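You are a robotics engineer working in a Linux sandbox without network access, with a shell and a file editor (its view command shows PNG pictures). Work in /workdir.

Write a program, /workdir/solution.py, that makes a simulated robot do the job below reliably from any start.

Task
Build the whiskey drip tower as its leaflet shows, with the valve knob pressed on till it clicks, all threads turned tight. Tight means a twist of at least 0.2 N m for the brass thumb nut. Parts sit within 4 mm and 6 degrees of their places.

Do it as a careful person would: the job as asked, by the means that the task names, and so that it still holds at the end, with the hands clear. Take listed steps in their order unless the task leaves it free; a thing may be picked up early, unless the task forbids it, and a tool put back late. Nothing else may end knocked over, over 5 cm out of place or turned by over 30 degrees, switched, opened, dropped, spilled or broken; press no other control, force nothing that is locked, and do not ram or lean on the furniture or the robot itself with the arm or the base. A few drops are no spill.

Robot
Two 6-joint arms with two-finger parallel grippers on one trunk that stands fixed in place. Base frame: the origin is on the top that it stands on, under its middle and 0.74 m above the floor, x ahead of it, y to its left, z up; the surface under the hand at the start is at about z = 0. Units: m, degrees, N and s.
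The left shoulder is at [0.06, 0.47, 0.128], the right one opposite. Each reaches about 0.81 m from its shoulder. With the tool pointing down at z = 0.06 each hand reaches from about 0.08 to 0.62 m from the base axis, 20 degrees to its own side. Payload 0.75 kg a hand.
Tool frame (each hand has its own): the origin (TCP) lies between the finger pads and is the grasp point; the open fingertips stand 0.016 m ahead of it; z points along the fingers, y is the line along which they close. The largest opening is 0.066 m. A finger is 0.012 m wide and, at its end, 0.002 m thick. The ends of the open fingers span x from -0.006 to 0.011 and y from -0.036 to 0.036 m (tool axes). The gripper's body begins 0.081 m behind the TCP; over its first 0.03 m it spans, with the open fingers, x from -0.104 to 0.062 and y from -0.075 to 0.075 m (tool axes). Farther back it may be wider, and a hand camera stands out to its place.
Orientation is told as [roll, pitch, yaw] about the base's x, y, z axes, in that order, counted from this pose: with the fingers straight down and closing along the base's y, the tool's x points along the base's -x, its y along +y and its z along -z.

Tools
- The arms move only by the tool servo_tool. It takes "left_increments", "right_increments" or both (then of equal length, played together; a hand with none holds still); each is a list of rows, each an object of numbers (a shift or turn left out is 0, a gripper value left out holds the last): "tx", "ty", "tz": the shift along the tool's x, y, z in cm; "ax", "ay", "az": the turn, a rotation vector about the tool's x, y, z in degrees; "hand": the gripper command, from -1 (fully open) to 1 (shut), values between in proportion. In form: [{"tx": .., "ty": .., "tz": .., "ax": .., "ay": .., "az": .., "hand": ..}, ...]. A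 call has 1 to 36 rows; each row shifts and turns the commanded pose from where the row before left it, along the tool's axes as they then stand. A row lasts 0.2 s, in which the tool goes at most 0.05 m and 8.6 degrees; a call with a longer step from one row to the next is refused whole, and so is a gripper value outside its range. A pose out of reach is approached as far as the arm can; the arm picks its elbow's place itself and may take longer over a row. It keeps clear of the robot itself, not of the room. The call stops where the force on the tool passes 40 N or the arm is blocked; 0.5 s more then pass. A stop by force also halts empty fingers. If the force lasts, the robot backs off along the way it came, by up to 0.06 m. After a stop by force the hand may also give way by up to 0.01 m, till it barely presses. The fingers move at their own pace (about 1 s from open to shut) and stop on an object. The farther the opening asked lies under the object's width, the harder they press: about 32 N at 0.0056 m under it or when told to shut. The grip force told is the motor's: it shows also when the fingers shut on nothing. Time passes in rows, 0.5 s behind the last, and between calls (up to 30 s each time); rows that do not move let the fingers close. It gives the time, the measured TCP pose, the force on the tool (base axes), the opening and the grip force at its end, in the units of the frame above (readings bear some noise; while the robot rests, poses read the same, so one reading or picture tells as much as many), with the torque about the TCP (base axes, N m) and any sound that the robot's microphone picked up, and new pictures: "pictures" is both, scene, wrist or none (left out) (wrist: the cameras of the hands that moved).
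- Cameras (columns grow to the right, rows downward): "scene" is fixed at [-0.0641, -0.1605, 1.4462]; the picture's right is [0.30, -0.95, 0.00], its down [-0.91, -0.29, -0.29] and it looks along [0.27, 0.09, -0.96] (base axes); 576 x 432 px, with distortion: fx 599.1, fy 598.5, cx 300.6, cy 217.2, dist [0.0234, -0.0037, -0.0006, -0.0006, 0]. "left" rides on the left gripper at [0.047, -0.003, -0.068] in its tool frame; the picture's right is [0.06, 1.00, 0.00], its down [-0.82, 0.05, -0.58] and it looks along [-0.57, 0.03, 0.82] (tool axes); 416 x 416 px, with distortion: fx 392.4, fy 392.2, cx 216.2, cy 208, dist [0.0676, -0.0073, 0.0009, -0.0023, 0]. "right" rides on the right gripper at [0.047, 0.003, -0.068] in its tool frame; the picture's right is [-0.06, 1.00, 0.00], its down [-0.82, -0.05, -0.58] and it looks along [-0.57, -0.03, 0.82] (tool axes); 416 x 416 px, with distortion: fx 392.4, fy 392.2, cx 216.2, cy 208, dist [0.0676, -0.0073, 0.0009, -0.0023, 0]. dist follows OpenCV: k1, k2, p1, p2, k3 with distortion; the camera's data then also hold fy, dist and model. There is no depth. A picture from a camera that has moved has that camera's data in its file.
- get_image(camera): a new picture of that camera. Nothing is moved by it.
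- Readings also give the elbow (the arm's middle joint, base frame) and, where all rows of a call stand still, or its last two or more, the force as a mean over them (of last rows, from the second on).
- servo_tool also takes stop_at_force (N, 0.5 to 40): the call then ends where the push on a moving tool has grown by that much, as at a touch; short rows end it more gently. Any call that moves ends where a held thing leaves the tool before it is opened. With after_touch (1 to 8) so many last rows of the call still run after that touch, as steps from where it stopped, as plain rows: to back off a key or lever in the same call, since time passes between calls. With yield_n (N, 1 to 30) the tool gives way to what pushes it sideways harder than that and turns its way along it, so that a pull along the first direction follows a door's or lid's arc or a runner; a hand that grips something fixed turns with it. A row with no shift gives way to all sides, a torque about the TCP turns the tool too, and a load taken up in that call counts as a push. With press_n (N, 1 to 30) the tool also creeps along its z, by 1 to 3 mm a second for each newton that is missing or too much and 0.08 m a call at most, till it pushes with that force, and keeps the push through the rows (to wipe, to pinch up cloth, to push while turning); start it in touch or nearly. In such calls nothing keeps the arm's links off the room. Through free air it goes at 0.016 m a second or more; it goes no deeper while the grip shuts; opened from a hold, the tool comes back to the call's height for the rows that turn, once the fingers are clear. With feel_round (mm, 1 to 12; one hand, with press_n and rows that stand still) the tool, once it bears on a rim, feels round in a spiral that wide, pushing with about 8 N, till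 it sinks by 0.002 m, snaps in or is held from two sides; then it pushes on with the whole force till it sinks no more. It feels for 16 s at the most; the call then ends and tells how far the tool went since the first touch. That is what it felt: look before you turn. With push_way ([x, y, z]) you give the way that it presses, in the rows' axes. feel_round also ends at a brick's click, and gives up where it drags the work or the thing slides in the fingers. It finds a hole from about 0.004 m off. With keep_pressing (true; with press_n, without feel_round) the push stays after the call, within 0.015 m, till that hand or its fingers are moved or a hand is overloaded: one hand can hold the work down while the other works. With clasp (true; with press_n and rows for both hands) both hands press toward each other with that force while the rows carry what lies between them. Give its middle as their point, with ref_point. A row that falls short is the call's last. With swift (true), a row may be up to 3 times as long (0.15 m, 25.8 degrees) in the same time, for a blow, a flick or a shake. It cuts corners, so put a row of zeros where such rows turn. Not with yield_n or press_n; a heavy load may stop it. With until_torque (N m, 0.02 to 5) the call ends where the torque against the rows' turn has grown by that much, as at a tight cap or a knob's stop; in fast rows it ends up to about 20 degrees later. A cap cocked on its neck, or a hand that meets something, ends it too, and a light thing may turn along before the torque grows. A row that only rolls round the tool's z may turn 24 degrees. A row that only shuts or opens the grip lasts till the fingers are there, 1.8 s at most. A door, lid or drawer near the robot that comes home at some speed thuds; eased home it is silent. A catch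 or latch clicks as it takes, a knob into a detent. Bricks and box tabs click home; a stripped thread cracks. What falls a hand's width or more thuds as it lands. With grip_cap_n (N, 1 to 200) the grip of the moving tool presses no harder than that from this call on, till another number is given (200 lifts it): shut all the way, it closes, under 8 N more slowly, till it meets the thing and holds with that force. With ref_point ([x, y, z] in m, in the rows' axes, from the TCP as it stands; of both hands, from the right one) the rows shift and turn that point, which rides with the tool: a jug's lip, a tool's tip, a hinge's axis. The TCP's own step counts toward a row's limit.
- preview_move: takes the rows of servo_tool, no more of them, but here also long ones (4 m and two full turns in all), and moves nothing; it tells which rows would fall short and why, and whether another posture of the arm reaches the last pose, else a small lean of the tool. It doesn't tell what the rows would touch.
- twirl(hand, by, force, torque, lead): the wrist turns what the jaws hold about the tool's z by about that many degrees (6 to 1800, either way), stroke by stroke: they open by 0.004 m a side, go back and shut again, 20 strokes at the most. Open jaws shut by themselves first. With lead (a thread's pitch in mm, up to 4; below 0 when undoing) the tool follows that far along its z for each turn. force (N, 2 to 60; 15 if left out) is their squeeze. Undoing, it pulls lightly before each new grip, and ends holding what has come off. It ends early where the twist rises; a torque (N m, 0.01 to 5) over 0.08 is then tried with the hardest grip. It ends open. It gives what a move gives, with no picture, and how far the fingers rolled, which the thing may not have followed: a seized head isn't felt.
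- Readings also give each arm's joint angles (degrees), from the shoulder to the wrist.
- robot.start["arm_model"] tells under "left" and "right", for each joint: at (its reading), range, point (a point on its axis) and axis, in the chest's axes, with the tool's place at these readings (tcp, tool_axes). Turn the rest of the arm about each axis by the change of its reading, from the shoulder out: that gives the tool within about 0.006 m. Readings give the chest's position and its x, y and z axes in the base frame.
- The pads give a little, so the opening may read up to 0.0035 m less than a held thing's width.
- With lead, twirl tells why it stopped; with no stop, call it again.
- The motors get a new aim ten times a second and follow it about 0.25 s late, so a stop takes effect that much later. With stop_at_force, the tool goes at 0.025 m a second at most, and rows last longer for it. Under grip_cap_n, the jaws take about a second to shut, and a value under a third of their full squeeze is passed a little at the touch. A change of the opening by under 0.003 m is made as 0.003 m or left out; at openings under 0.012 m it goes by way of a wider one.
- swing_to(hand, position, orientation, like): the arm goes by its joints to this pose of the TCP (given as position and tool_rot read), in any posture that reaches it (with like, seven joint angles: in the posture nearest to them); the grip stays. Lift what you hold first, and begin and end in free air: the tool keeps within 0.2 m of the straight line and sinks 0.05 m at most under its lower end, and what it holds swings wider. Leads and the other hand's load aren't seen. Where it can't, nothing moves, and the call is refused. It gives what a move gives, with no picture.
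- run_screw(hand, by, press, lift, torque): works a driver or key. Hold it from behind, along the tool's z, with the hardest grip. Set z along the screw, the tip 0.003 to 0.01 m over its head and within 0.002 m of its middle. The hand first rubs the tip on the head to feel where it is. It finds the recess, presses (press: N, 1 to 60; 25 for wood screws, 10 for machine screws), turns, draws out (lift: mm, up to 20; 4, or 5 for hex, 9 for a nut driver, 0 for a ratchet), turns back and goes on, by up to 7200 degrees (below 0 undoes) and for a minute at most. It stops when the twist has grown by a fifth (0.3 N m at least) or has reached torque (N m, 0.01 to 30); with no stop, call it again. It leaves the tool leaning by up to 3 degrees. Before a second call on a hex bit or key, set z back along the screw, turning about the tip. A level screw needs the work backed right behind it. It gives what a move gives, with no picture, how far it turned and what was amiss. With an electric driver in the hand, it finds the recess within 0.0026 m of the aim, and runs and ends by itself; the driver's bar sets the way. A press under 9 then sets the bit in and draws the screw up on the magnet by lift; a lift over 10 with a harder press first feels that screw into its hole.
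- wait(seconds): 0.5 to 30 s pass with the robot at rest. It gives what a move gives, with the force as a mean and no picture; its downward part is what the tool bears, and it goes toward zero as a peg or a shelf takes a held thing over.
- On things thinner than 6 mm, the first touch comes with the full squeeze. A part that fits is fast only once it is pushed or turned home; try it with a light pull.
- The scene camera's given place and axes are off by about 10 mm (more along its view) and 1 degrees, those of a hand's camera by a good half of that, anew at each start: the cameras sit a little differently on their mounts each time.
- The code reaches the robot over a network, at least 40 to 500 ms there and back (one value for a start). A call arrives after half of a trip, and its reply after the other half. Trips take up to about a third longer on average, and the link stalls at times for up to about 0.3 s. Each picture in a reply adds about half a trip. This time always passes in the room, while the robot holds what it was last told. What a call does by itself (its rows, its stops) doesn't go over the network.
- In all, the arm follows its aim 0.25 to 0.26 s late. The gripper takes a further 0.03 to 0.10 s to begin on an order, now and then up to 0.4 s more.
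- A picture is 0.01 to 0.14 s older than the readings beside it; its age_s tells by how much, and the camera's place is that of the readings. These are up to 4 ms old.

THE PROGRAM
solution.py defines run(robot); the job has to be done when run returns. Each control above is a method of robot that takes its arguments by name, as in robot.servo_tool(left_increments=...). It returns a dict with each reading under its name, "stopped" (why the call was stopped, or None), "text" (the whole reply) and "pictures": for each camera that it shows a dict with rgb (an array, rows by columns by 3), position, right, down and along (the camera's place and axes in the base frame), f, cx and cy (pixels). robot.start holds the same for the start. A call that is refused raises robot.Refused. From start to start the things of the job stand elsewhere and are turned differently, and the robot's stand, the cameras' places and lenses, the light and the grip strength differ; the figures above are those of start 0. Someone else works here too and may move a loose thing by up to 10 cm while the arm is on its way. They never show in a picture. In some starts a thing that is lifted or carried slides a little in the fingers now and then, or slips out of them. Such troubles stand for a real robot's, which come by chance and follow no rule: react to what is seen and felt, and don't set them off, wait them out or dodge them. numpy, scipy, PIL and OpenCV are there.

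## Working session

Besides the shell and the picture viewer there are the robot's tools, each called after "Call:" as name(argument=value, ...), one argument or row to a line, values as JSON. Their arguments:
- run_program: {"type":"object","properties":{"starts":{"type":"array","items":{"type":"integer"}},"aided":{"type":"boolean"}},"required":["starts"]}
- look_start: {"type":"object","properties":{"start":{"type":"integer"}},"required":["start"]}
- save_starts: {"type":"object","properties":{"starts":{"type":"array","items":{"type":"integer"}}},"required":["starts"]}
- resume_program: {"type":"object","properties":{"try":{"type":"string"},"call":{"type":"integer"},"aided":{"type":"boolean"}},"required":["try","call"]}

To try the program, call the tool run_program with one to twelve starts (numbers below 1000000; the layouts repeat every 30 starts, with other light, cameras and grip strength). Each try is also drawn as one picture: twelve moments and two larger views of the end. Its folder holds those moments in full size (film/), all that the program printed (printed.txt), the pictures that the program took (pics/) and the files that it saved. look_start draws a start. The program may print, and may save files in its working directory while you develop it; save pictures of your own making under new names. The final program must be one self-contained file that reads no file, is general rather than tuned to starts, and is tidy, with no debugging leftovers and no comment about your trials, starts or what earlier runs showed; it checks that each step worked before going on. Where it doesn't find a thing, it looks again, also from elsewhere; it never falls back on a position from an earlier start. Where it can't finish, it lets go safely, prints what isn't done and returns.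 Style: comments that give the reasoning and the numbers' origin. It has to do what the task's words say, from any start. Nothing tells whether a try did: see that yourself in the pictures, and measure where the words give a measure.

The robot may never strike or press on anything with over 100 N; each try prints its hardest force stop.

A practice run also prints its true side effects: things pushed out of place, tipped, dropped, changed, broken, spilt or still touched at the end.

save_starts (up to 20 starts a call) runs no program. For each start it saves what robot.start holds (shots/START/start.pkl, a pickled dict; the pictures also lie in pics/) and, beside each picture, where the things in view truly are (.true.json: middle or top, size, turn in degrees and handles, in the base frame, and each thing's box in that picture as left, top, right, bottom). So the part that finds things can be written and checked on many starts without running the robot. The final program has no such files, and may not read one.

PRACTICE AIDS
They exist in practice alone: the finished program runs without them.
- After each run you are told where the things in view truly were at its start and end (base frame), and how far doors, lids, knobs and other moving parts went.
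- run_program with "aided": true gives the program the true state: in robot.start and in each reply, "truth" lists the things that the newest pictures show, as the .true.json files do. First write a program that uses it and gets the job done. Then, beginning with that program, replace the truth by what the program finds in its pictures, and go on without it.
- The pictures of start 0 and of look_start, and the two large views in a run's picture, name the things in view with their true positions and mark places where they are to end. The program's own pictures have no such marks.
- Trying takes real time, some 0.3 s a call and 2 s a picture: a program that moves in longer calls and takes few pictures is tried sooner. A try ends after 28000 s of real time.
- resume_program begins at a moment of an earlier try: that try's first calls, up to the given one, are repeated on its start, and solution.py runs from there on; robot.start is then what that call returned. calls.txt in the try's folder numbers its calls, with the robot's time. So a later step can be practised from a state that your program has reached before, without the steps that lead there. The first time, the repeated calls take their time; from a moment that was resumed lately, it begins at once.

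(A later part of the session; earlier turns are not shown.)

```bash
cd /workdir; cat src/g_shape.py src/h_parts.py src/i_fit.py
```

```text
# ---------------------------------------------------------------- the shapes of the parts

class Shape:
    """A part's form in its own axes (origin in the middle of its underside), given in millimetres.

    `turned` lists (x, y, outline) of round pieces; an outline is a closed loop of (radius, height) that
    runs outward along the underside, up the outside and back. `plate` is (low corner, high corner) of a
    flat piece, and `bores` lists (x, y, radius) of the holes through it. `shade` gives the least and the
    greatest (brightness, redness) that it shows, in log colours counted from those of the table.
    """

    GRAIN = 0.25 * MM

    def __init__(self, name, shade, outline=None, turned=(), plate=None, bores=(), glassy=False):
        self.name, self.shade, self.glassy = name, np.array(shade), glassy
        self.turned = [(np.array([x, y, 0]) * MM, np.array(loop, float) * MM)
                       for x, y, loop in ([(0, 0, outline)] if outline else turned)]
        self.plate = None if plate is None else np.array(plate, float) * MM
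        self.bores = np.array(bores, float).reshape(-1, 3) * MM
        self.round = plate is None
        self.height = max([loop[:, 1].max() for _, loop in self.turned] + ([] if self.round else [self.plate[1, 2]]))
        self.radius = self.turned[0][1][:, 0].max() if self.round else length(self.plate[1, :2])
        self.middle = np.array([0, 0, self.height / 2])
        self.sections = []
        for _, loop in self.turned:
            section = np.zeros((loop.max(0) / self.GRAIN + 3).astype(int)[::-1], np.uint8)
            self.sections.append(cv2.fillPoly(section, [np.round(loop / self.GRAIN).astype(np.int32)], 1) > 0)
        self.creases = self.find_creases()

    def find_creases(self):
        """Points, directions and outward normals along all sharp edges."""
        found = []

        def circle(centre, radius, height, outward):
            angle = np.linspace(0, 2 * math.pi, int(np.clip(radius / (0.5 * MM), 14, 48)), endpoint=False)
            ray = np.c_[np.cos(angle), np.sin(angle), 0 * angle]
            found.append((centre + radius * ray + height * UP, np.cross(UP, ray), outward[0] * ray + outward[1] * UP))

        for centre, loop in self.turned:
            ways = unit(np.roll(loop, -1, 0) - loop)
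            for (radius, height), way in zip(loop, unit(ways + np.roll(ways, 1, 0))):
                if radius > 0:
                    circle(centre, radius, height, (way[1], -way[0]))
        if not self.round:
            for level, side in zip(self.plate[:, 2], (-0.7, 0.7)):
                for x, y, radius in self.bores:
                    circle(np.array([x, y, 0]), radius, level, (-0.7, side))
                corners = np.array([(self.plate[i, 0], self.plate[j, 1], level)
                                    for i, j in ((0, 0), (1, 0), (1, 1), (0, 1))])
                for start, end in zip(corners, np.roll(corners, -1, 0)):
                    way = np.tile(unit(end - start), (24, 1))
                    found.append((np.linspace(start, end, 26)[1:-1], way, 0.7 * np.cross(way, UP) + side * UP))
        return [np.vstack(column) for column in zip(*found)]

    def bands(self):
        """(centre, radius, bottom, top) of stacked cylinders that enclose the round pieces."""
        bands = []
        for centre, loop in self.turned:
            for start, end in zip(loop, np.roll(loop, -1, 0)):
                if end[1] > start[1]:
                    marks = np.linspace(start, end, 2 + int(abs(end[0] - start[0]) / (6 * MM)))
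                    bands += [(centre, max(a[0], b[0]), a[1], b[1]) for a, b in zip(marks, marks[1:])]
        return bands

    def solids(self, pose):
        return [drum(pose @ frame(centre), *size) for centre, *size in self.bands] + (
            [] if self.round else [block(pose, *self.plate)])

    def skin(self):
        """Points all over the outside, about a centimetre apart."""
        if not self.round:
            x, y = np.meshgrid(*(np.linspace(low, high, 12) for low, high in self.plate.T[:2]))
            return np.c_[x.ravel(), y.ravel(), np.full(x.size, self.plate[:, 2].mean())]
        return np.array([(radius * math.cos(angle), radius * math.sin(angle), height)
                         for _, radius, bottom, top in self.bands
                         for height in np.linspace(bottom, top, 2 + int((top - bottom) / 0.016))
                         for angle in np.linspace(0, 2 * math.pi, 4 + int(radius / 0.004), endpoint=False)])

    def balls(self, pose):
        return np.c_[carry(pose, self.skin), np.full(len(self.skin), 2 * MM)]

    def contains(self, points):
        inside = np.zeros(points.shape[:-1], bool)
        for (centre, _), section in zip(self.turned, self.sections):
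            radius = np.hypot(points[..., 0] - centre[0], points[..., 1] - centre[1])
            inside |= section[np.clip(np.round(points[..., 2] / self.GRAIN), -1, section.shape[0] - 1).astype(int),
                              np.minimum(np.round(radius / self.GRAIN), section.shape[1] - 1).astype(int)]
        if not self.round:
            solid = ((points > self.plate[0]) & (points < self.plate[1])).all(-1)
            for x, y, radius in self.bores:
                solid &= np.hypot(points[..., 0] - x, points[..., 1] - y) > radius
            inside |= solid
        return inside

    def edges(self, eye):
        """Points and directions of the creases and outlines seen from `eye`, and which are seen directly."""
        found = [self.creases]
        for centre, loop in self.turned:
            to_eye = eye - centre
            for start, end in zip(loop, np.roll(loop, -1, 0)):
                run = end - start
                if run[1] < 2.5 * MM:
                    continue
                # A wall's outline lies where its normal is square to the line of sight.
                cosine = (start[0] + run[0] / run[1] * (to_eye[2] - start[1])) / (length(to_eye[:2]) + 1e-9)
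                if abs(cosine) > 0.98:
                    continue
                count = int(np.clip(length(run) / (3.5 * MM), 2, 70))
                along = start + (np.arange(count)[:, None] + 0.5) / count * run
                for angle in math.atan2(to_eye[1], to_eye[0]) + np.array([-1, 1]) * math.acos(cosine):
                    ray = np.array([math.cos(angle), math.sin(angle), 0])
                    way = np.tile(unit(run[0] * ray + run[1] * UP), (count, 1))
                    found.append((centre + along[:, :1] * ray + along[:, 1:] * UP, way, np.tile(ray, (count, 1))))
        points, ways, outward = (np.vstack(column) for column in zip(*found))
        steps = np.arange(0.5, min(2 * self.radius + self.height, 0.09) / MM, 1.8)[:, None, None] * MM
        direct = ~self.contains(points + 0.6 * MM * outward + steps * unit(eye - points)).any(0)
        shown = direct | self.glassy
        return points[shown], ways[shown], direct[shown]


class Part:
    def __init__(self, shape, pose):
        self.shape, self.pose = shape, pose
        self.fitted = False     # whether it is in its place in the tower
        self.astray = False     # whether it has left the place where it was last known

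    @property
    def middle(self):
        return carry(self.pose, self.shape.middle)


def tube(bore, outer, height, bevel):
    return [(bore + bevel, 0), (outer, 0), (outer, height), (bore + bevel, height), (bore, height - bevel), (bore, bevel)]


# Forms and shades are as measured in close pictures of the parts.
PALE, RED, BLACK = ((-0.5, -2), (2, -0.08)), ((-1.2, 0.22), (0.1, 2)), ((-3, -1), (-0.3, 0.15))
WOODEN, WALNUT = ((-0.55, -0.2), (0.35, 0.25)), ((-0.8, -0.35), (-0.12, 0.08))
BRASS, STEEL = ((-0.8, -0.2), (1, 2)), ((-0.5, -0.6), (0.4, 0.05))
ROD_PLACES = [(0, 55), (-55, -40), (55, -40)]
FOOT = Shape("tower foot", PALE, plate=((-90, -75, 0), (90, 85, 18)),
             turned=[(0, 0, [(29.5, 18), (33, 18), (33, 24), (29.5, 24)])]
             + [(x, y, [(0, 18), (4, 18), (4, 247), (2.8, 250), (0, 250)]) for x, y in ROD_PLACES])
DECK = Shape("walnut tower deck", WALNUT, plate=((-68, -54, 0), (68, 69, 8)),
             bores=[(0, 0, 24.6)] + [(x, y, 5) for x, y in ROD_PLACES])
FLASK = Shape("catch flask", PALE, [(0, 0), (28, 0), (28, 34), (14.8, 54), (14.8, 68), (12.2, 68), (12.2, 53.5),
                                    (25.4, 33.5), (25.4, 3), (0, 3)], glassy=True)
JAR = Shape("clear spice jar", PALE, [(2, 0), (5, 0), (23.7, 13), (23.7, 22), (29, 22), (29, 70), (26, 70), (26, 26),
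                                      (2.8, 26)], glassy=True)
TANK = Shape("amber whiskey tank", RED, [(2, 0), (5, 0), (23.7, 13), (23.7, 22), (29, 22), (29, 82), (26.3, 82),
                                         (26, 26), (4, 26)], glassy=True)
FILTER = Shape("stem filter", PALE, [(0, 0), (24.7, 0), (24.7, 4), (6, 4), (6, 76.5), (4.6, 78), (0, 78)])
BASKET = Shape("spice basket", RED, [(7, 0), (24.7, 0), (24.7, 56), (21.4, 56), (21.4, 4), (7, 4)])
SPREADER = Shape("drip spreader", PALE, [(6.5, 0), (27, 0), (27, 4), (12, 4), (12, 16), (6.5, 16)])
VALVE = Shape("valve rod", STEEL, [(0, 0), (3, 0), (3, 9), (6, 9), (6, 80), (5, 81), (3.5, 81), (3.5, 90), (2.7, 91),
                                   (0, 91)])
LID = Shape("tank lid", WOODEN, [(6.6, 0), (25.3, 0), (25.3, 7), (29, 7), (29, 19), (6.6, 19)])
SHORT = Shape("short copper spacer", RED, tube(4.5, 8, 88, 0.8))
LONG = Shape("long black spacer", BLACK, tube(4.5, 8, 108, 0.8))
NUT = Shape("brass thumb nut", BRASS, [(4.6, 0), (7.5, 0), (7.5, 5.2), (12.8, 5.2), (12.8, 15), (4.6, 15)])
KNOB = Shape("black valve knob", BLACK, [(4, 0), (11, 0), (11, 14), (9, 17), (0, 17), (0, 10), (4, 10)])
STAND = Shape("ring stand", WOODEN, [(24.5, 0), (29.5, 0), (29.5, 23), (24.5, 23)])
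HELD_VALVE = Shape("valve rod in its holder", STEEL, [(0, 0), (9, 0), (9, 13), (6, 13), (6, 83), (5, 84), (3.5, 84),
                                                      (3.5, 93), (2.7, 94), (0, 94)])
HOLDER = Shape("valve rod's holder", WOODEN, [(3.5, 0), (9, 0), (9, 13), (3.5, 13)])
TRAY = Shape("tray", WOODEN, plate=((-150, -150, 0), (150, 150, 8)))
NESTING = [{STAND, JAR}, {STAND, TANK}, {HOLDER, VALVE}]
KIT = [DECK] * 2 + [SHORT, LONG, NUT] * 3 + [FLASK, JAR, FILTER, BASKET, SPREADER, TANK, HELD_VALVE, LID, KNOB]


# ---------------------------------------------------------------- fitting shapes to pictures

class Guess:
    """A shape about where it is thought to be, for `fit` to improve.

    It may be off by `shift` along `axes` and by `twist` about them (one number or three each). `hiding` are
    solids that may stand before it, and `focus` (a point and a radius) picks out the piece that matters.
    """

    def __init__(self, shape, pose, shift, twist, axes=np.eye(3), hiding=(), focus=None):
        self.shape, self.pose, self.hiding, self.focus = shape, pose, hiding, focus
        self.pivot = shape.middle if focus is None else carry(inverse(pose), focus[0])
        self.firmness = linalg.block_diag(*(axes / np.square(size) @ axes.T for size in (shift, twist)))
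        self.score = 0.0    # from 0 to 1, how much of its edges was found

    def profiles(self, view, reach):
        """For each edge point in a view: the contrast across it out to `reach` pixels, how it moves with the pose,
        and its weight."""
        points, ways, direct = self.shape.edges(carry(inverse(self.pose), view.eye))
        points, ways = carry(self.pose, points), ways @ self.pose[:3, :3].T
        pixels = view.project(points)
        keep = view.shows(points)
        if self.focus:
            keep &= length(points - self.focus[0]) < self.focus[1]
        if self.hiding and keep.any():
            sight = np.arange(2, 130, 4)[:, None, None] * MM * unit(view.eye - points[keep])
            keep[keep] = (distances(points[keep] + sight, self.hiding) > 0).all(0)
        points, ways, direct, pixels = points[keep], ways[keep], direct[keep], pixels[keep]
        if len(points) < 6:
            return None
        along = unit(view.project(points + MM * ways) - pixels)
        across = along[:, ::-1] * (1, -1)
        slope = ((view.project(points + 1e-4 * np.eye(3)[:, None]) - pixels) * across).sum(-1).T / 1e-4
        slope = np.c_[slope, np.cross(points - carry(self.pose, self.pivot), slope)]
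        grid = pixels[:, None] + across[:, None] * np.arange(-reach - 0.5, reach + 1, 0.5)[:, None]
        strip = sum(sample(view.soft, grid + step * along[:, None]) for step in (-1.5, 0, 1.5)) / 3
        return length(strip[:, 2:] - strip[:, :-2]), slope, np.where(direct, 1.0, 0.4)


def best_shifts(contrast, slope, weight, firmness, firsts):
    """Tries whole grids of shifts, three numbers at a time, so that a fit does not settle on the nearest wrong edge."""
    peaks = np.where(contrast >= ndimage.maximum_filter1d(contrast, 5, axis=1), contrast, 0) ** 2
    merit = np.log(0.08 + ndimage.gaussian_filter1d(peaks / (peaks + 4 * EDGE_FLOOR ** 2), 2.4, axis=1)).astype(np.float32)
    merit[:, [0, -1]] = merit.mean(1, keepdims=True)
    grid = np.array(list(itertools.product(np.linspace(-2.4, 2.4, 11), repeat=3)))
    grid = grid[length(grid) < 2.7]
    step = np.zeros(len(firmness))
    for first in firsts:
        own = slice(first, first + 3)
        tries = grid @ np.linalg.cholesky(np.linalg.inv(firmness[own, own])).T
        rows = np.flatnonzero(slope[:, own].any(1))
        step[own] = 0
        if len(rows) and abs(tries).max() > 0.5 * MM:
            columns = np.round(2 * (slope[rows] @ step + tries @ slope[rows, own].T)).astype(int) + merit.shape[1] // 2
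            gain = merit[rows, np.clip(columns, 0, merit.shape[1] - 1)] @ weight[rows]
            step[own] = tries[np.argmax(gain - length(grid) ** 2)]
    return step


def fit(guesses, views, blur=(0, 2.0, 1.2, 0.8), slack=None):
    """Moves shapes until their edges lie on those in the pictures.

    The edges are blurred by each of `blur` in turn (pixels; 0 stands for a search over the whole range).
    `slack` tells for each view how far its camera may be off; what all shapes in a view are off by is then
    put down to the camera, so that their places relative to each other come out right.
    """
    views = [copy.copy(view.prepared()) for view in views]
    slack = np.full(len(views), 1e-5) if slack is None else np.maximum(slack, 1e-5)
    firmness = linalg.block_diag(*(guess.firmness for guess in guesses), np.diag(np.repeat(slack, 3) ** -2.0))
    moved, first_view = np.zeros(len(firmness)), 6 * len(guesses)
    for width in blur:
        reach = int(2.5 * width + 2) if width else 24
        found = []
        for (i, guess), (j, view) in itertools.product(enumerate(guesses), enumerate(views)):
            profiles = guess.profiles(view, reach)
            if profiles:
                contrast, own, weight = profiles
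                slope = np.zeros((len(own), len(moved)))
                slope[:, 6 * i:6 * i + 6] = own
                slope[:, first_view + 3 * j:first_view + 3 * j + 3] = -own[:, :3]
                found.append((contrast, slope, weight, np.full(len(own), i)))
        if not found:
            return guesses
        contrast, slope, weight, owner = (np.concatenate(column) for column in zip(*found))
        offsets = np.arange(-reach, reach + 0.1, 0.5)
        # Each point shares one vote among the edges near it; a flat strip casts next to none.
        votes = contrast ** 2 / ((contrast ** 2).sum(1, keepdims=True) + 2 * EDGE_FLOOR ** 2 * reach ** 0.5)
        step = np.zeros(len(moved))
        if not width:
            step = best_shifts(contrast, slope, weight, firmness,
                               [*range(first_view, len(moved), 3), *range(0, first_view, 6)] * 2)
        for _ in range(6 if width else 0):
            miss = offsets - (slope @ step)[:, None]
            share = votes * np.exp(-0.5 * (miss / width) ** 2)
            trust = weight / (share.sum(1) + 0.1) / (4 * width ** 2)
            step += 1.5 * np.linalg.solve((slope.T * (trust * share.sum(1))) @ slope + firmness,
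                                          slope.T @ (trust * (share * miss).sum(1)) - firmness @ (moved + step))
        moved += step
        for guess, own in zip(guesses, step[:first_view].reshape(-1, 6)):
            pivot = carry(guess.pose, guess.pivot)
            guess.pose = frame(pivot) @ nudge(own) @ frame(-pivot) @ guess.pose
        for view, shift in zip(views, step[first_view:].reshape(-1, 3)):
            view.pose = frame(shift) @ view.pose
    on_edge = np.where(abs(offsets - (slope @ step)[:, None]) <= 1, contrast, 0).max(1)
    sharp = weight * np.clip(on_edge / EDGE_FLOOR - 0.5, 0, 1) * (on_edge / (contrast.max(1) + 1e-6)) ** 2
    for i, guess in enumerate(guesses):
        guess.score = float(sharp[owner == i].sum() / (weight[owner == i].sum() + 10))
    fit.views = views #D
    return guesses
```

```bash
cd /workdir; cat src/j_find.py src/k_survey.py
```

```text
# ---------------------------------------------------------------- finding parts

TILE = 0.03
TILE_SHIFTS = np.array([(x, y, 0) for x in range(-5, 5) for y in range(-5, 5)]) * TILE / 10
TRAY_TOP, DECK_REST = 0.008, 0.02
BENCH_LOW, BENCH_HIGH = np.array([-0.01, -0.56]), np.array([0.74, 0.59])


@functools.cache
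def outlines(shape, count=72):
    """A fixed number of edge points and directions, as seen from 0, 10, ... 180 degrees off the shape's axis."""
    found = []
    for angle in np.arange(19) * 10 * DEG * shape.round:
        points, ways, direct = shape.edges(shape.middle + 0.3 * turn(1, angle + 0.01)[:, 2])
        chosen = np.flatnonzero(direct)[np.linspace(0, direct.sum() - 1, count).astype(int)]
        found.append((points[chosen] - shape.middle, ways[chosen]))
    return np.array(found)


@functools.cache
def rests(shape, tilts):
    """Rotations in which a shape may lie, so close that its rim is within 4 mm of one; and its middle's height."""
    if not shape.round:
        rotations = np.tile(turn(2, np.arange(0, 360, 4) * DEG), (2, 1, 1))
        return rotations, np.repeat([DECK_REST - TRAY_TOP / 2, 0], 90) + shape.middle[2]
    arm = math.hypot(shape.radius / 2, shape.height / 2)
    rotations = np.concatenate([turn(2, np.linspace(0, 2 * math.pi, 1 + int(arm * math.sin(tilt * DEG) / 0.0013),
                                                    endpoint=False)) @ turn(1, tilt * DEG) for tilt in tilts])
    return rotations, -((shape.skin - shape.middle) @ rotations[:, 2].T).min(0)


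def views_of(views, point, count):
    """The views that show most of the room around a point, from ways as unlike as can be."""
    around = point + 0.025 * np.vstack([np.eye(3), -np.eye(3), np.zeros(3)])
    worth = np.array([view.clear_at(view.project(around)).mean() / length(view.eye - point) for view in views])
    ways = unit(np.array([view.eye for view in views]) - point)
    chosen, apart = [], np.full(len(views), 0.6)
    while len(chosen) < count and (worth * apart).max() > 0.1:
        chosen.append(np.argmax(worth * apart))
        apart = np.minimum(apart, length(ways - ways[chosen[-1]]))
    return [views[i] for i in chosen]


def tile_scores(shape, tilts, centre, views):
    """How well each way of lying, at each spot of a tile, matches the edges in the views."""
    rotations, heights = rests(shape, tilts)
    middles = centre + heights[:, None] * UP
    total, seen = 0, 60
    for view in views:
        sight = (unit(view.eye - middles)[:, None] @ rotations)[:, 0]
        facing = rotations @ turn(2, np.arctan2(sight[:, 1], sight[:, 0]) * shape.round)
        edges = outlines(shape)[np.round(np.arccos(np.clip(sight[:, 2], -1, 1)) / (10 * DEG)).astype(int)]
        points, ways = np.moveaxis(edges @ np.swapaxes(facing, 1, 2)[:, None], 1, 0)
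        pixels = view.project(points + middles[:, None])
        along = view.project(points + middles[:, None] + MM * ways) - pixels
        kind = np.round(np.arctan2(along[..., 1], along[..., 0]) * 8 / math.pi).astype(int) % 8
        maps, clear = view.edge_maps, view.clear_at(pixels)
        column, row = np.moveaxis(np.round(pixels / 2).astype(int) + MAP_RIM, -1, 0)
        spots = np.where(clear, (kind * maps.shape[1] + row) * maps.shape[2] + column, 0)
        shifts = np.round((view.project(middles[0] + TILE_SHIFTS) - view.project(middles[0])) / 2).astype(int)
        total = total + maps.take(spots[..., None] + shifts @ (1, maps.shape[2]), mode="clip").sum(1, np.int16)
        seen = seen + clear.sum(1)
    return total / (100.0 * seen[:, None])


def right_shade(shape, pose, views):
    """Whether what lies at a pose has the shape's brightness and redness."""
    inner = carry(pose, shape.middle + 0.7 * (shape.skin - shape.middle))
    colours = []
    for view in views:
        pixels = view.project(inner)
        pixels = pixels[view.clear_at(pixels)]
        if len(pixels):
            colours.append(sample(view.soft, pixels[None])[0] - view.wood)
    if not colours:
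        return False
    red, green, blue = np.vstack(colours).T
    shade = np.array([np.median(red + green + blue) / 3, np.median(red - blue)])
    return bool(((shade > shape.shade[0]) & (shade < shape.shade[1])).all())


def overlap(first, second):
    """Whether two things (with a shape and a pose) could not both be where they are said to be."""
    if {first.shape, second.shape} in NESTING and max(tilt_of(first.pose), tilt_of(second.pose)) < 20 * DEG:
        return False
    return any((distances(carry(a.pose, a.shape.middle + 0.7 * (a.shape.skin - a.shape.middle)),
                          b.shape.solids(b.pose)) < 0).mean() > 0.15 for a, b in ((first, second), (second, first)))


def sightings(shape, tilts, tiles, views, known, count):
    """Fitted guesses at the places that look most like a shape; `tiles` are (centre, views)."""
    rotations, heights = rests(shape, tilts)
    matches = []
    for centre, near in tiles:
        # A deck is slow to try in all its turns, so only where the dark wood is.
        if shape.round or right_shade(shape, frame(centre + 0.01 * UP), near):
            scores = tile_scores(shape, tilts, centre, near)
            rest, shift = np.unravel_index(scores.argmax(), scores.shape)
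            middle = centre + TILE_SHIFTS[shift] + heights[rest] * UP
            matches.append((scores.max(), frame(middle, rotations[rest]) @ frame(-shape.middle), near))
    guesses = []
    for score, pose, near in sorted(matches, key=lambda match: -match[0])[:60]:
        guess = Guess(shape, pose, 4 * MM, 8 * DEG if shape.round else (1 * DEG, 1 * DEG, 3 * DEG))
        middle = carry(pose, shape.middle)
        if len(guesses) == count or score < 0.2:
            break
        if (all(length(middle - carry(other.pose, shape.middle)) > 0.015 for other in guesses)
                and right_shade(shape, pose, near) and not any(overlap(guess, part) for part in known)):
            guesses += fit([guess], views_of(views, middle, 6), (3, 1.5, 0.8))
            guess.score = (guess.score + score) / 2
    return guesses


def ways_of_lying(shape, pose):
    """The poses that a stubby part could be taken for from afar: upright, overturned, and on its side."""
    if shape not in (NUT, KNOB, LID, SPREADER):
        return []
    rotations = [np.eye(3), turn(0, math.pi), *turn(2, np.arange(12) * 30 * DEG) @ turn(1, math.pi / 2)]
    return list(frame(carry(pose, shape.middle), rotations) @ frame(-shape.middle))


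def settled(shape, pose):
    """A part that is the same from both ends is taken as top up, and one that is all but upright as upright."""
    if shape in (SHORT, LONG) and pose[2, 2] < 0:
        pose = pose @ frame(2 * shape.middle, turn(0, math.pi))
    if tilt_of(pose) < 2.5 * DEG + 0.6 * MM / max(shape.radius, shape.height / 2):
        middle = carry(pose, shape.middle)
        pose = frame(middle, upright_to(pose[:3, 2]).T) @ frame(-middle) @ pose
    return pose


def resting_places(room, low=BENCH_LOW, high=BENCH_HIGH):
    """Tile centres over a piece of the table, and over the plates that lie or stand there."""
    centres = np.array([(x, y, TRAY_TOP / 2) for x in np.arange(low[0], high[0], TILE)
                        for y in np.arange(low[1], high[1], TILE)])
    levels = [centres[distances(centres + 0.01 * UP, room.fixed[1:]) > 0]]
    for part in room.known():
        if not part.shape.round:
            local = carry(inverse(part.pose), levels[0])[:, :2]
            over = ((local > part.shape.plate[0, :2] - 0.01) & (local < part.shape.plate[1, :2] + 0.01)).all(1)
            levels.append(levels[0][over] * (1, 1, 0) + (part.pose[2, 3] + part.shape.plate[1, 2]) * UP)
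    return np.vstack(levels)


def find_parts(shapes, views, centres, known):
    """Looks for the shapes on the tiles, clear of the known parts: upright first, then leaning, lying or overturned."""
    tiles = [(centre, views_of(views, centre + 0.025 * UP, 5)) for centre in centres]
    tiles = [tile for tile in tiles if len(tile[1]) > 1]
    missing, found, guesses = list(shapes), [], []
    # A fair match is taken only once no other way of lying has given a good one.
    for tilts, enough in (((0, 13), 0.5), ((26, 40, 55, 68, 90), 0.5), ((180,), 0.39)):
        guesses += [guess for shape in dict.fromkeys(missing) if shape not in (DECK, STAND) or not tilts[0]
                    for guess in sightings(shape, tilts, tiles, views, known + found, missing.count(shape) + 3)]
        for guess in sorted(guesses, key=lambda guess: -guess.score):
            if (guess.shape in missing and guess.score > enough
                    and not any(overlap(guess, part) for part in known + found)):
                missing.remove(guess.shape)
                found.append(Part(guess.shape, settled(guess.shape, guess.pose)))
                say('   found', guess.shape.name, guess.pose[:3, 3] / MM, 'tilt %.0f score %.2f' % (tilt_of(guess.pose) / DEG, guess.score)) #D
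    return found


def find_foot(views, slab):
    """The foot's pose, from the slab's outline; of its four turns only one has the rods in their places."""
    half, pitch = 0.2, 1.5 * MM
    hits, looks = np.sum([granite_in(view, slab, half, pitch) for view in views], 0)
    granite = cv2.morphologyEx((hits > 0.5 * looks).astype(np.uint8), cv2.MORPH_CLOSE, np.ones((7, 7)))
    granite = cv2.morphologyEx(granite, cv2.MORPH_OPEN, cv2.getStructuringElement(cv2.MORPH_ELLIPSE, (31, 31)))
    outlines_found = cv2.findContours(granite, cv2.RETR_EXTERNAL, cv2.CHAIN_APPROX_NONE)[0]
    if not outlines_found:
        raise Trouble("the foot's slab does not show")
    middle, _, angle = cv2.minAreaRect(max(outlines_found, key=cv2.contourArea))
    middle = np.r_[slab[:2] - half + pitch * np.array(middle), 0]
    turns = [fit([Guess(FOOT, frame(middle, turn(2, (angle + more) * DEG)) @ frame(-FOOT.plate.mean(0) * (1, 1, 0)),
                        (5 * MM, 5 * MM, 0.1 * MM), (0.05 * DEG, 0.05 * DEG, 3 * DEG))], views[::3], (5, 3, 1.5))[0]
             for more in (0, 90, 180, 270)]
    best = max(turns, key=lambda guess: guess.score)
    best = fit([Guess(FOOT, best.pose, (2 * MM, 2 * MM, 0.01 * MM), (0.01 * DEG, 0.01 * DEG, DEG))], views,
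               (3, 1.5, 0.8))[0]
    if best.score < 0.55:
        raise Trouble("the foot does not look as it should")
    return Part(FOOT, best.pose)


def find_leaflet(views):
    """Obstacles for the leaflet, a pale A3 sheet that leans back by 30 degrees, its stand and the wall behind."""
    centre, half, pitch = np.array([0.55, 0.0]), 0.45, 3 * MM
    hits = looks = 0
    for view in views:
        top, seen = view.from_above(centre, 0, half, pitch)
        top = np.log(top.astype(np.float32) + 20) - view.wood
        hits, looks = hits + (seen & (top[..., 0] - top[..., 2] < -0.2) & (top.mean(-1) > 0.05)), looks + seen
    pale = (hits / np.maximum(looks, 1)).astype(np.float32)
    # Its lower edge: pale for a strip behind it, not so before it and beside it.
    pattern = np.full((160, 16), -1.0, np.float32)
    pattern[10:150, 6:] = 1
    match = cv2.filter2D(pale, -1, pattern, anchor=(6, 80))[:, :int((0.66 - centre[0] + half) / pitch)]
    row, column = np.unravel_index(match.argmax(), match.shape)
    corner = frame((*(centre - half + pitch * np.array([column, row])), 0))
    return [block(corner @ frame(rotation=turn(1, 30 * DEG)), (-0.006, -0.218, -0.02), (0.06, 0.218, 0.305)),
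            block(corner, (0.05, -0.218, 0), (0.3, 0.218, 0.08)), block(corner, (0.195, -1, -1), (1, 1, 2))]


def find_trays(views, parts):
    """The two trays and the ring stands, which may be hidden by what stands in them.

    The decks lie side by side at the far end of one tray. On the other, the valve rod's holder is fixed 0.1 m behind
    the middle, one ring stand in the middle and one 0.1 m to the left of it.
    """
    def tray_near(pose):
        guess = Guess(TRAY, pose, (6 * MM, 6 * MM, 0.01 * MM), (0.01 * DEG, 0.01 * DEG, 2 * DEG))
        return Part(TRAY, fit([guess], views, (0, 3, 1.5))[0].pose)

    found = [tray_near(frame((part.pose[0, 3] - 0.1, part.pose[1, 3], 0))) for part in parts if part.shape is HOLDER]
    found += [Part(STAND, tray.pose @ frame((0, left, TRAY_TOP))) for tray in found for left in (0, 0.1)]
    decks = [part.pose for part in parts if part.shape is DECK]
    if len(decks) == 2:
        middle = (decks[0][:3, 3] + decks[1][:3, 3]) / 2 * (1, 1, 0)
        found.append(tray_near(frame(middle, decks[0][:3, :3]) @ frame((0, -0.057, 0))))
    return found


# ---------------------------------------------------------------- getting to know the bench

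ROD_TIP = 0.25
TALLEST_LOOSE = 0.125       # a long spacer on its tray, and a little more


class Bench:
    """The arms, what they know of the bench, and how they look at it."""

    def __init__(self, robot):
        self.link = Link(robot)
        self.arms = [Arm(self.link, name) for name in ("left", "right")]
        self.room = Room(self.arms)
        self.foot = None
        self.shaken = False     # whether the tower may have been pushed since it was last found
        self.marks = []     # the slab's speckles in some views: places in the foot's axes, and descriptors

    def other(self, arm):
        return self.arms[arm is self.arms[0]]

    def nearer_arm(self, point):
        return self.arms[int(point[1] < 0)]

    def park(self, arm):
        """High over the arm's own end of the table, out of the other one's way."""
        home = arm.joints_for(frame((0.33, -0.41 * arm.side, 0.33), leaning(math.pi, -10 * DEG)))
        if abs(arm.joints - home).max() > 4 * DEG:
            self.room.travel(arm, home)

    def rise(self, arm):
        """The hands start lower than the rods' tips, so they go straight up, leaning as far as the reach asks."""
        start = arm.tool
        outward = unit((start[:3, 3] - arm.shoulder) * (1, 1, 0))
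        for lean in range(0, 60, 8):
            goal = frame((*start[:2, 3], 0.32), nudge(np.r_[0, 0, 0, np.cross(outward, UP) * lean * DEG])[:3, :3]
                         @ start[:3, :3])
            path = arm.straight(goal)
            if arm.in_range(path, 8 * DEG).all() and arm.in_range(path[-1]):
                arm.follow(arm.paced(path, 0.02))
                return
        raise Trouble("the %s hand cannot rise" % arm.name)

    def look_at(self, arm, target, ranges, elevations, prefer=None, **options):
        """A picture of `target` from the handiest free posture; `prefer` adds a cost to (postures, ways of looking)."""
        postures, sights = self.room.viewpoints(arm, np.asarray(target, float), ranges, elevations, **options)
        cost = 0.25 * abs(postures - arm.joints).max(1) + 0.1 * abs(postures[:, 3])
        if prefer:
            cost += prefer(postures, sights)
        for best in np.argsort(cost)[:4]:
            try:
                self.room.travel(arm, postures[best])
            except NoWay:
                continue
            return arm.look()
        return None

    def watch(self, arm, point, without, ranges=(0.16, 0.2, 0.25), elevations=(8, 20, 35, 50)):
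        """Two close pictures of a point, from ways as nearly level and as nearly square to each other as can be."""
        without = without + [part for part in self.room.parts if part.shape.glassy]
        if arm.opening < OPEN - 2 * MM:
            arm.grip(OPEN)
        postures, sights = self.room.viewpoints(arm, point, ranges, elevations, 0.026, without)
        eyes = (arm.tool_at(postures) @ arm.mount)[:, :3, 3]
        level = unit(sights * (1, 1, 0))
        cost = 1.5 * sights[:, 2] ** 2 + 5 * length(eyes - point) + 0.1 * abs(postures[:, 3])
        alike = 3 * (level @ level.T) ** 2 + 0.15 * abs(postures[:, None] - postures).max(-1, initial=0)
        ahead = (cost + alike).min(1, initial=np.inf)
        views = []
        for _ in range(min(6, len(postures))):
            best = np.argmin(cost + ahead + 0.15 * abs(postures - arm.joints).max(1))
            cost[best] = np.inf
            try:
                self.room.travel(arm, postures[best], (0.022,))
            except NoWay:
                continue
            views.append(arm.look())
            ahead = alike[best]
            if len(views) == 2:
                break
        return views

    def overview(self, arm, spots):
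        """Pictures from about 0.38 m up, as nearly straight down on each spot as the arm can get."""
        views = [self.look_at(arm, (x, y, 0.1), (0.28, 0.33), (85, 72, 60, 48), without=self.room.parts,
                              prefer=lambda _, sights: 1.5 * sights[:, 2]) for x, y in spots]
        return [view for view in views if view]

    def find_slab(self):
        """The slab's middle, to a few centimetres, since the cameras are not calibrated yet."""
        centre, half, pitch = np.array([0.38, 0.0]), 0.45, 1.5 * MM
        hits = looks = 0
        for y in (0.04, 0.26):
            for arm in self.arms:
                for view in self.overview(arm, [(x, -y * arm.side) for x in (0.44, 0.26)]):
                    granite, seen = granite_in(view, centre, half, pitch)
                    hits, looks = hits + granite.astype(np.float32), looks + seen.astype(np.float32)
                self.park(arm)
            share = cv2.blur(hits / np.maximum(looks, 1), (100, 100))
            if share.max() > 0.5:
                rows, columns = np.nonzero(share > 0.9 * share.max())
                return np.r_[centre - half + pitch * np.array([columns.mean(), rows.mean()]), SLAB_TOP]
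        raise Trouble("the foot is nowhere to be seen")

    def slab_views(self, arm, slab, count=7):
        """Views with the joints as unlike as can be, and the slab off the middle, which tells range from scale."""
        postures = np.vstack([self.room.viewpoints(arm, slab + 0.06 * turn(2, angle)[:, 0], (0.32, 0.42), (50, 68))[0]
                              for angle in np.arange(4) * math.pi / 2])
        chosen = [postures[np.argmin(length(postures - arm.joints))]]
        while len(chosen) < count:
            apart = length((postures[:, None] - np.array(chosen)) * (2, 2, 2, 1, 1, 0.7)).min(1)
            chosen.append(postures[np.argmax(apart)])
        views = []
        for joints in sorted(chosen, key=lambda joints: joints[5]):
            try:
                self.room.travel(arm, joints)
            except NoWay:
                continue
            views.append(arm.look())
        return views

    def sweep(self, arm, shift=0.0):
        """Pictures of the arm's whole half of the table."""
        return self.overview(arm, [(x + shift, (shift - y) * arm.side) for row, y in enumerate((0.46, 0.33, 0.2, 0.06))
                                   for x in (0.14, 0.3, 0.45, 0.59)[::1 if row % 2 else -1]])

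    def survey(self):
        """Calibrates both arms and finds the foot, the furniture and the parts."""
        here, room = np.eye(4), self.room
        for arm in self.arms:
            self.rise(arm)
        room.unseen = [block(here, (0.1, -0.3, 0), (0.8, 0.3, ROD_TIP + 0.01))]
        for arm in self.arms:
            self.park(arm)
        slab = self.find_slab()
        room.unseen = [block(here, (0.0, -0.38, 0), (0.8, 0.38, TALLEST_LOOSE)),
                       block(here, (0.15, -0.6, 0), (0.8, 0.6, TALLEST_LOOSE)),
                       block(here, (0.55, -0.32, 0), (0.8, 0.28, ROD_TIP + 0.02)), drum(frame(slab), 0.12, 0, ROD_TIP)]
        views = []
        for arm in self.arms:
            views += self.sweep(arm) + self.slab_views(arm, slab)
            self.park(arm)
        for more in (10, 13, 0):
            near = [view for view in views if view.clear_at(view.project(slab))]
            used, left_over = calibrate(near, slab)
            say('calibrate', len(near), len(used), left_over / MM) #D
            if left_over < 0.25 * MM and all(sum(view.arm is arm for view in used) >= 5 for arm in self.arms):
                break
            if not more:
                raise Trouble("the cameras could not be calibrated")
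            for arm in self.arms:
                views += self.slab_views(arm, slab, more)
                self.park(arm)
        for view in views:
            if view not in used:
                view.place()
        for view in views: vdump(view) #D
        self.foot = find_foot(near, slab)
        self.foot.fitted = True
        room.parts.append(self.foot)
        self.learn_slab(near)
        leaflet = find_leaflet(views)
        room.fixed[1:2] = leaflet[::-1]
        # The stands are looked for only so that they are not taken for something else.
        found = find_parts(KIT + [STAND] * 2, views, resting_places(room), room.known())
        self.take_in([part for part in found if part.shape is not STAND])
        # A part that was overlooked could be run into long before its turn comes.
        for shape in (collections.Counter(KIT) - collections.Counter(part.shape for part in found)).elements():
            with contextlib.suppress(Trouble):
                self.take_in(self.search(shape))
        room.parts += find_trays(views, room.parts)
        room.unseen = []
        say('foot', self.foot.pose[:3, 3] / MM, yaw_of(self.foot.pose) / DEG, 'trays', [(p.pose[:2, 3] / MM, round(yaw_of(p.pose) / DEG)) for p in room.parts if p.shape is TRAY], 'parts', len(room.parts)) #D

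    def learn_slab(self, views):
        middle = carry(self.foot.pose, (0, 0, SLAB_TOP))
        for view in views_of(views, middle, 4):
            bearings, descriptors = speckles(view, middle)
            self.marks.append((on_slab(inverse(self.foot.pose) @ view.pose, bearings), descriptors))

    def find_tower(self, arm):
        """Finds the foot again by its speckles, with all that stands on it, in case it has been pushed."""
        middle, pairs = carry(self.foot.pose, (0, 0, SLAB_TOP)), [np.zeros((0, 4))]
        for ranges in ((0.28, 0.34), (0.42,)):
            for view in self.watch(arm, middle + 0.02 * UP, self.room.parts, ranges, (35, 50)):
                bearings, descriptors = speckles(view, middle, 0.22)
                for places, known in self.marks:
                    found = pair_up(known, descriptors)
                    pairs.append(np.c_[places[found[:, 0]], on_slab(view.pose, bearings[found[:, 1]])])
            before, now = np.hsplit(np.vstack(pairs), 2)
            matrix, agree = cv2.estimateAffinePartial2D(before / MM, now / MM) if len(now) > 60 else (None, None)
            if matrix is not None and agree.sum() > 60:
                rotation, agree = turn(2, yaw_of(matrix)), agree.ravel() > 0
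                foot = frame((*(now - before @ rotation[:2, :2].T)[agree].mean(0), self.foot.pose[2, 3]), rotation)
                moved = foot @ inverse(self.foot.pose)
                say('   tower', (foot[:3, 3] - self.foot.pose[:3, 3]) / MM, 'yaw %.2f' % (yaw_of(moved) / DEG), agree.sum()) #D
                for part in self.room.parts:
                    if part.fitted:
                        part.pose = moved @ part.pose
                self.shaken = False
                return
        raise Trouble("the foot does not show")

    def take_in(self, parts):
        for part in parts:
            if part.shape is HELD_VALVE:
                self.room.parts += [Part(HOLDER, part.pose), Part(VALVE, part.pose @ frame((0, 0, 3 * MM)))]
            else:
                self.room.parts.append(part)

    def search(self, shape, around=None, keep_out=()):
        """Looks for a part that was moved, dropped or overlooked: first around a point, then all over the table."""
        room, shapes, views = self.room, [shape], []
        if shape is VALVE and all(part.shape is not HOLDER for part in room.parts):
            shapes = [HELD_VALVE]
        free = [arm for arm in self.arms if not arm.load]
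        try:
            if around is not None:
                room.unseen = [*keep_out, drum(frame(around * (1, 1, 0)), 0.14, 0, shape.height + DECK_REST)]
                for arm in sorted(free, key=lambda arm: length(arm.shoulder - around)):
                    views += self.overview(arm, [around[:2] + 0.07 * turn(2, angle)[:2, 0]
                                                 for angle in np.arange(5) * 72 * DEG])
                    self.park(arm)
                    places = resting_places(room, around[:2] - 0.15, around[:2] + 0.16)
                    if found := find_parts(shapes, views, places, room.known()):
                        return found
            room.unseen = [*keep_out, block(np.eye(4), (0.15, -0.6, 0), (0.8, 0.6, TALLEST_LOOSE))]
            for shift in (-0.03, 0.035):
                for arm in free:
                    views += self.sweep(arm, shift)
                    self.park(arm)
                if found := find_parts(shapes, views, resting_places(room), room.known()):
                    return found
        finally:
            room.unseen = []
            for view in views: vdump(view, 'search %s %.0f' % (shape.name, self.link.reading['t'])) #D
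        raise Trouble("the %s is nowhere to be seen" % shape.name)
```

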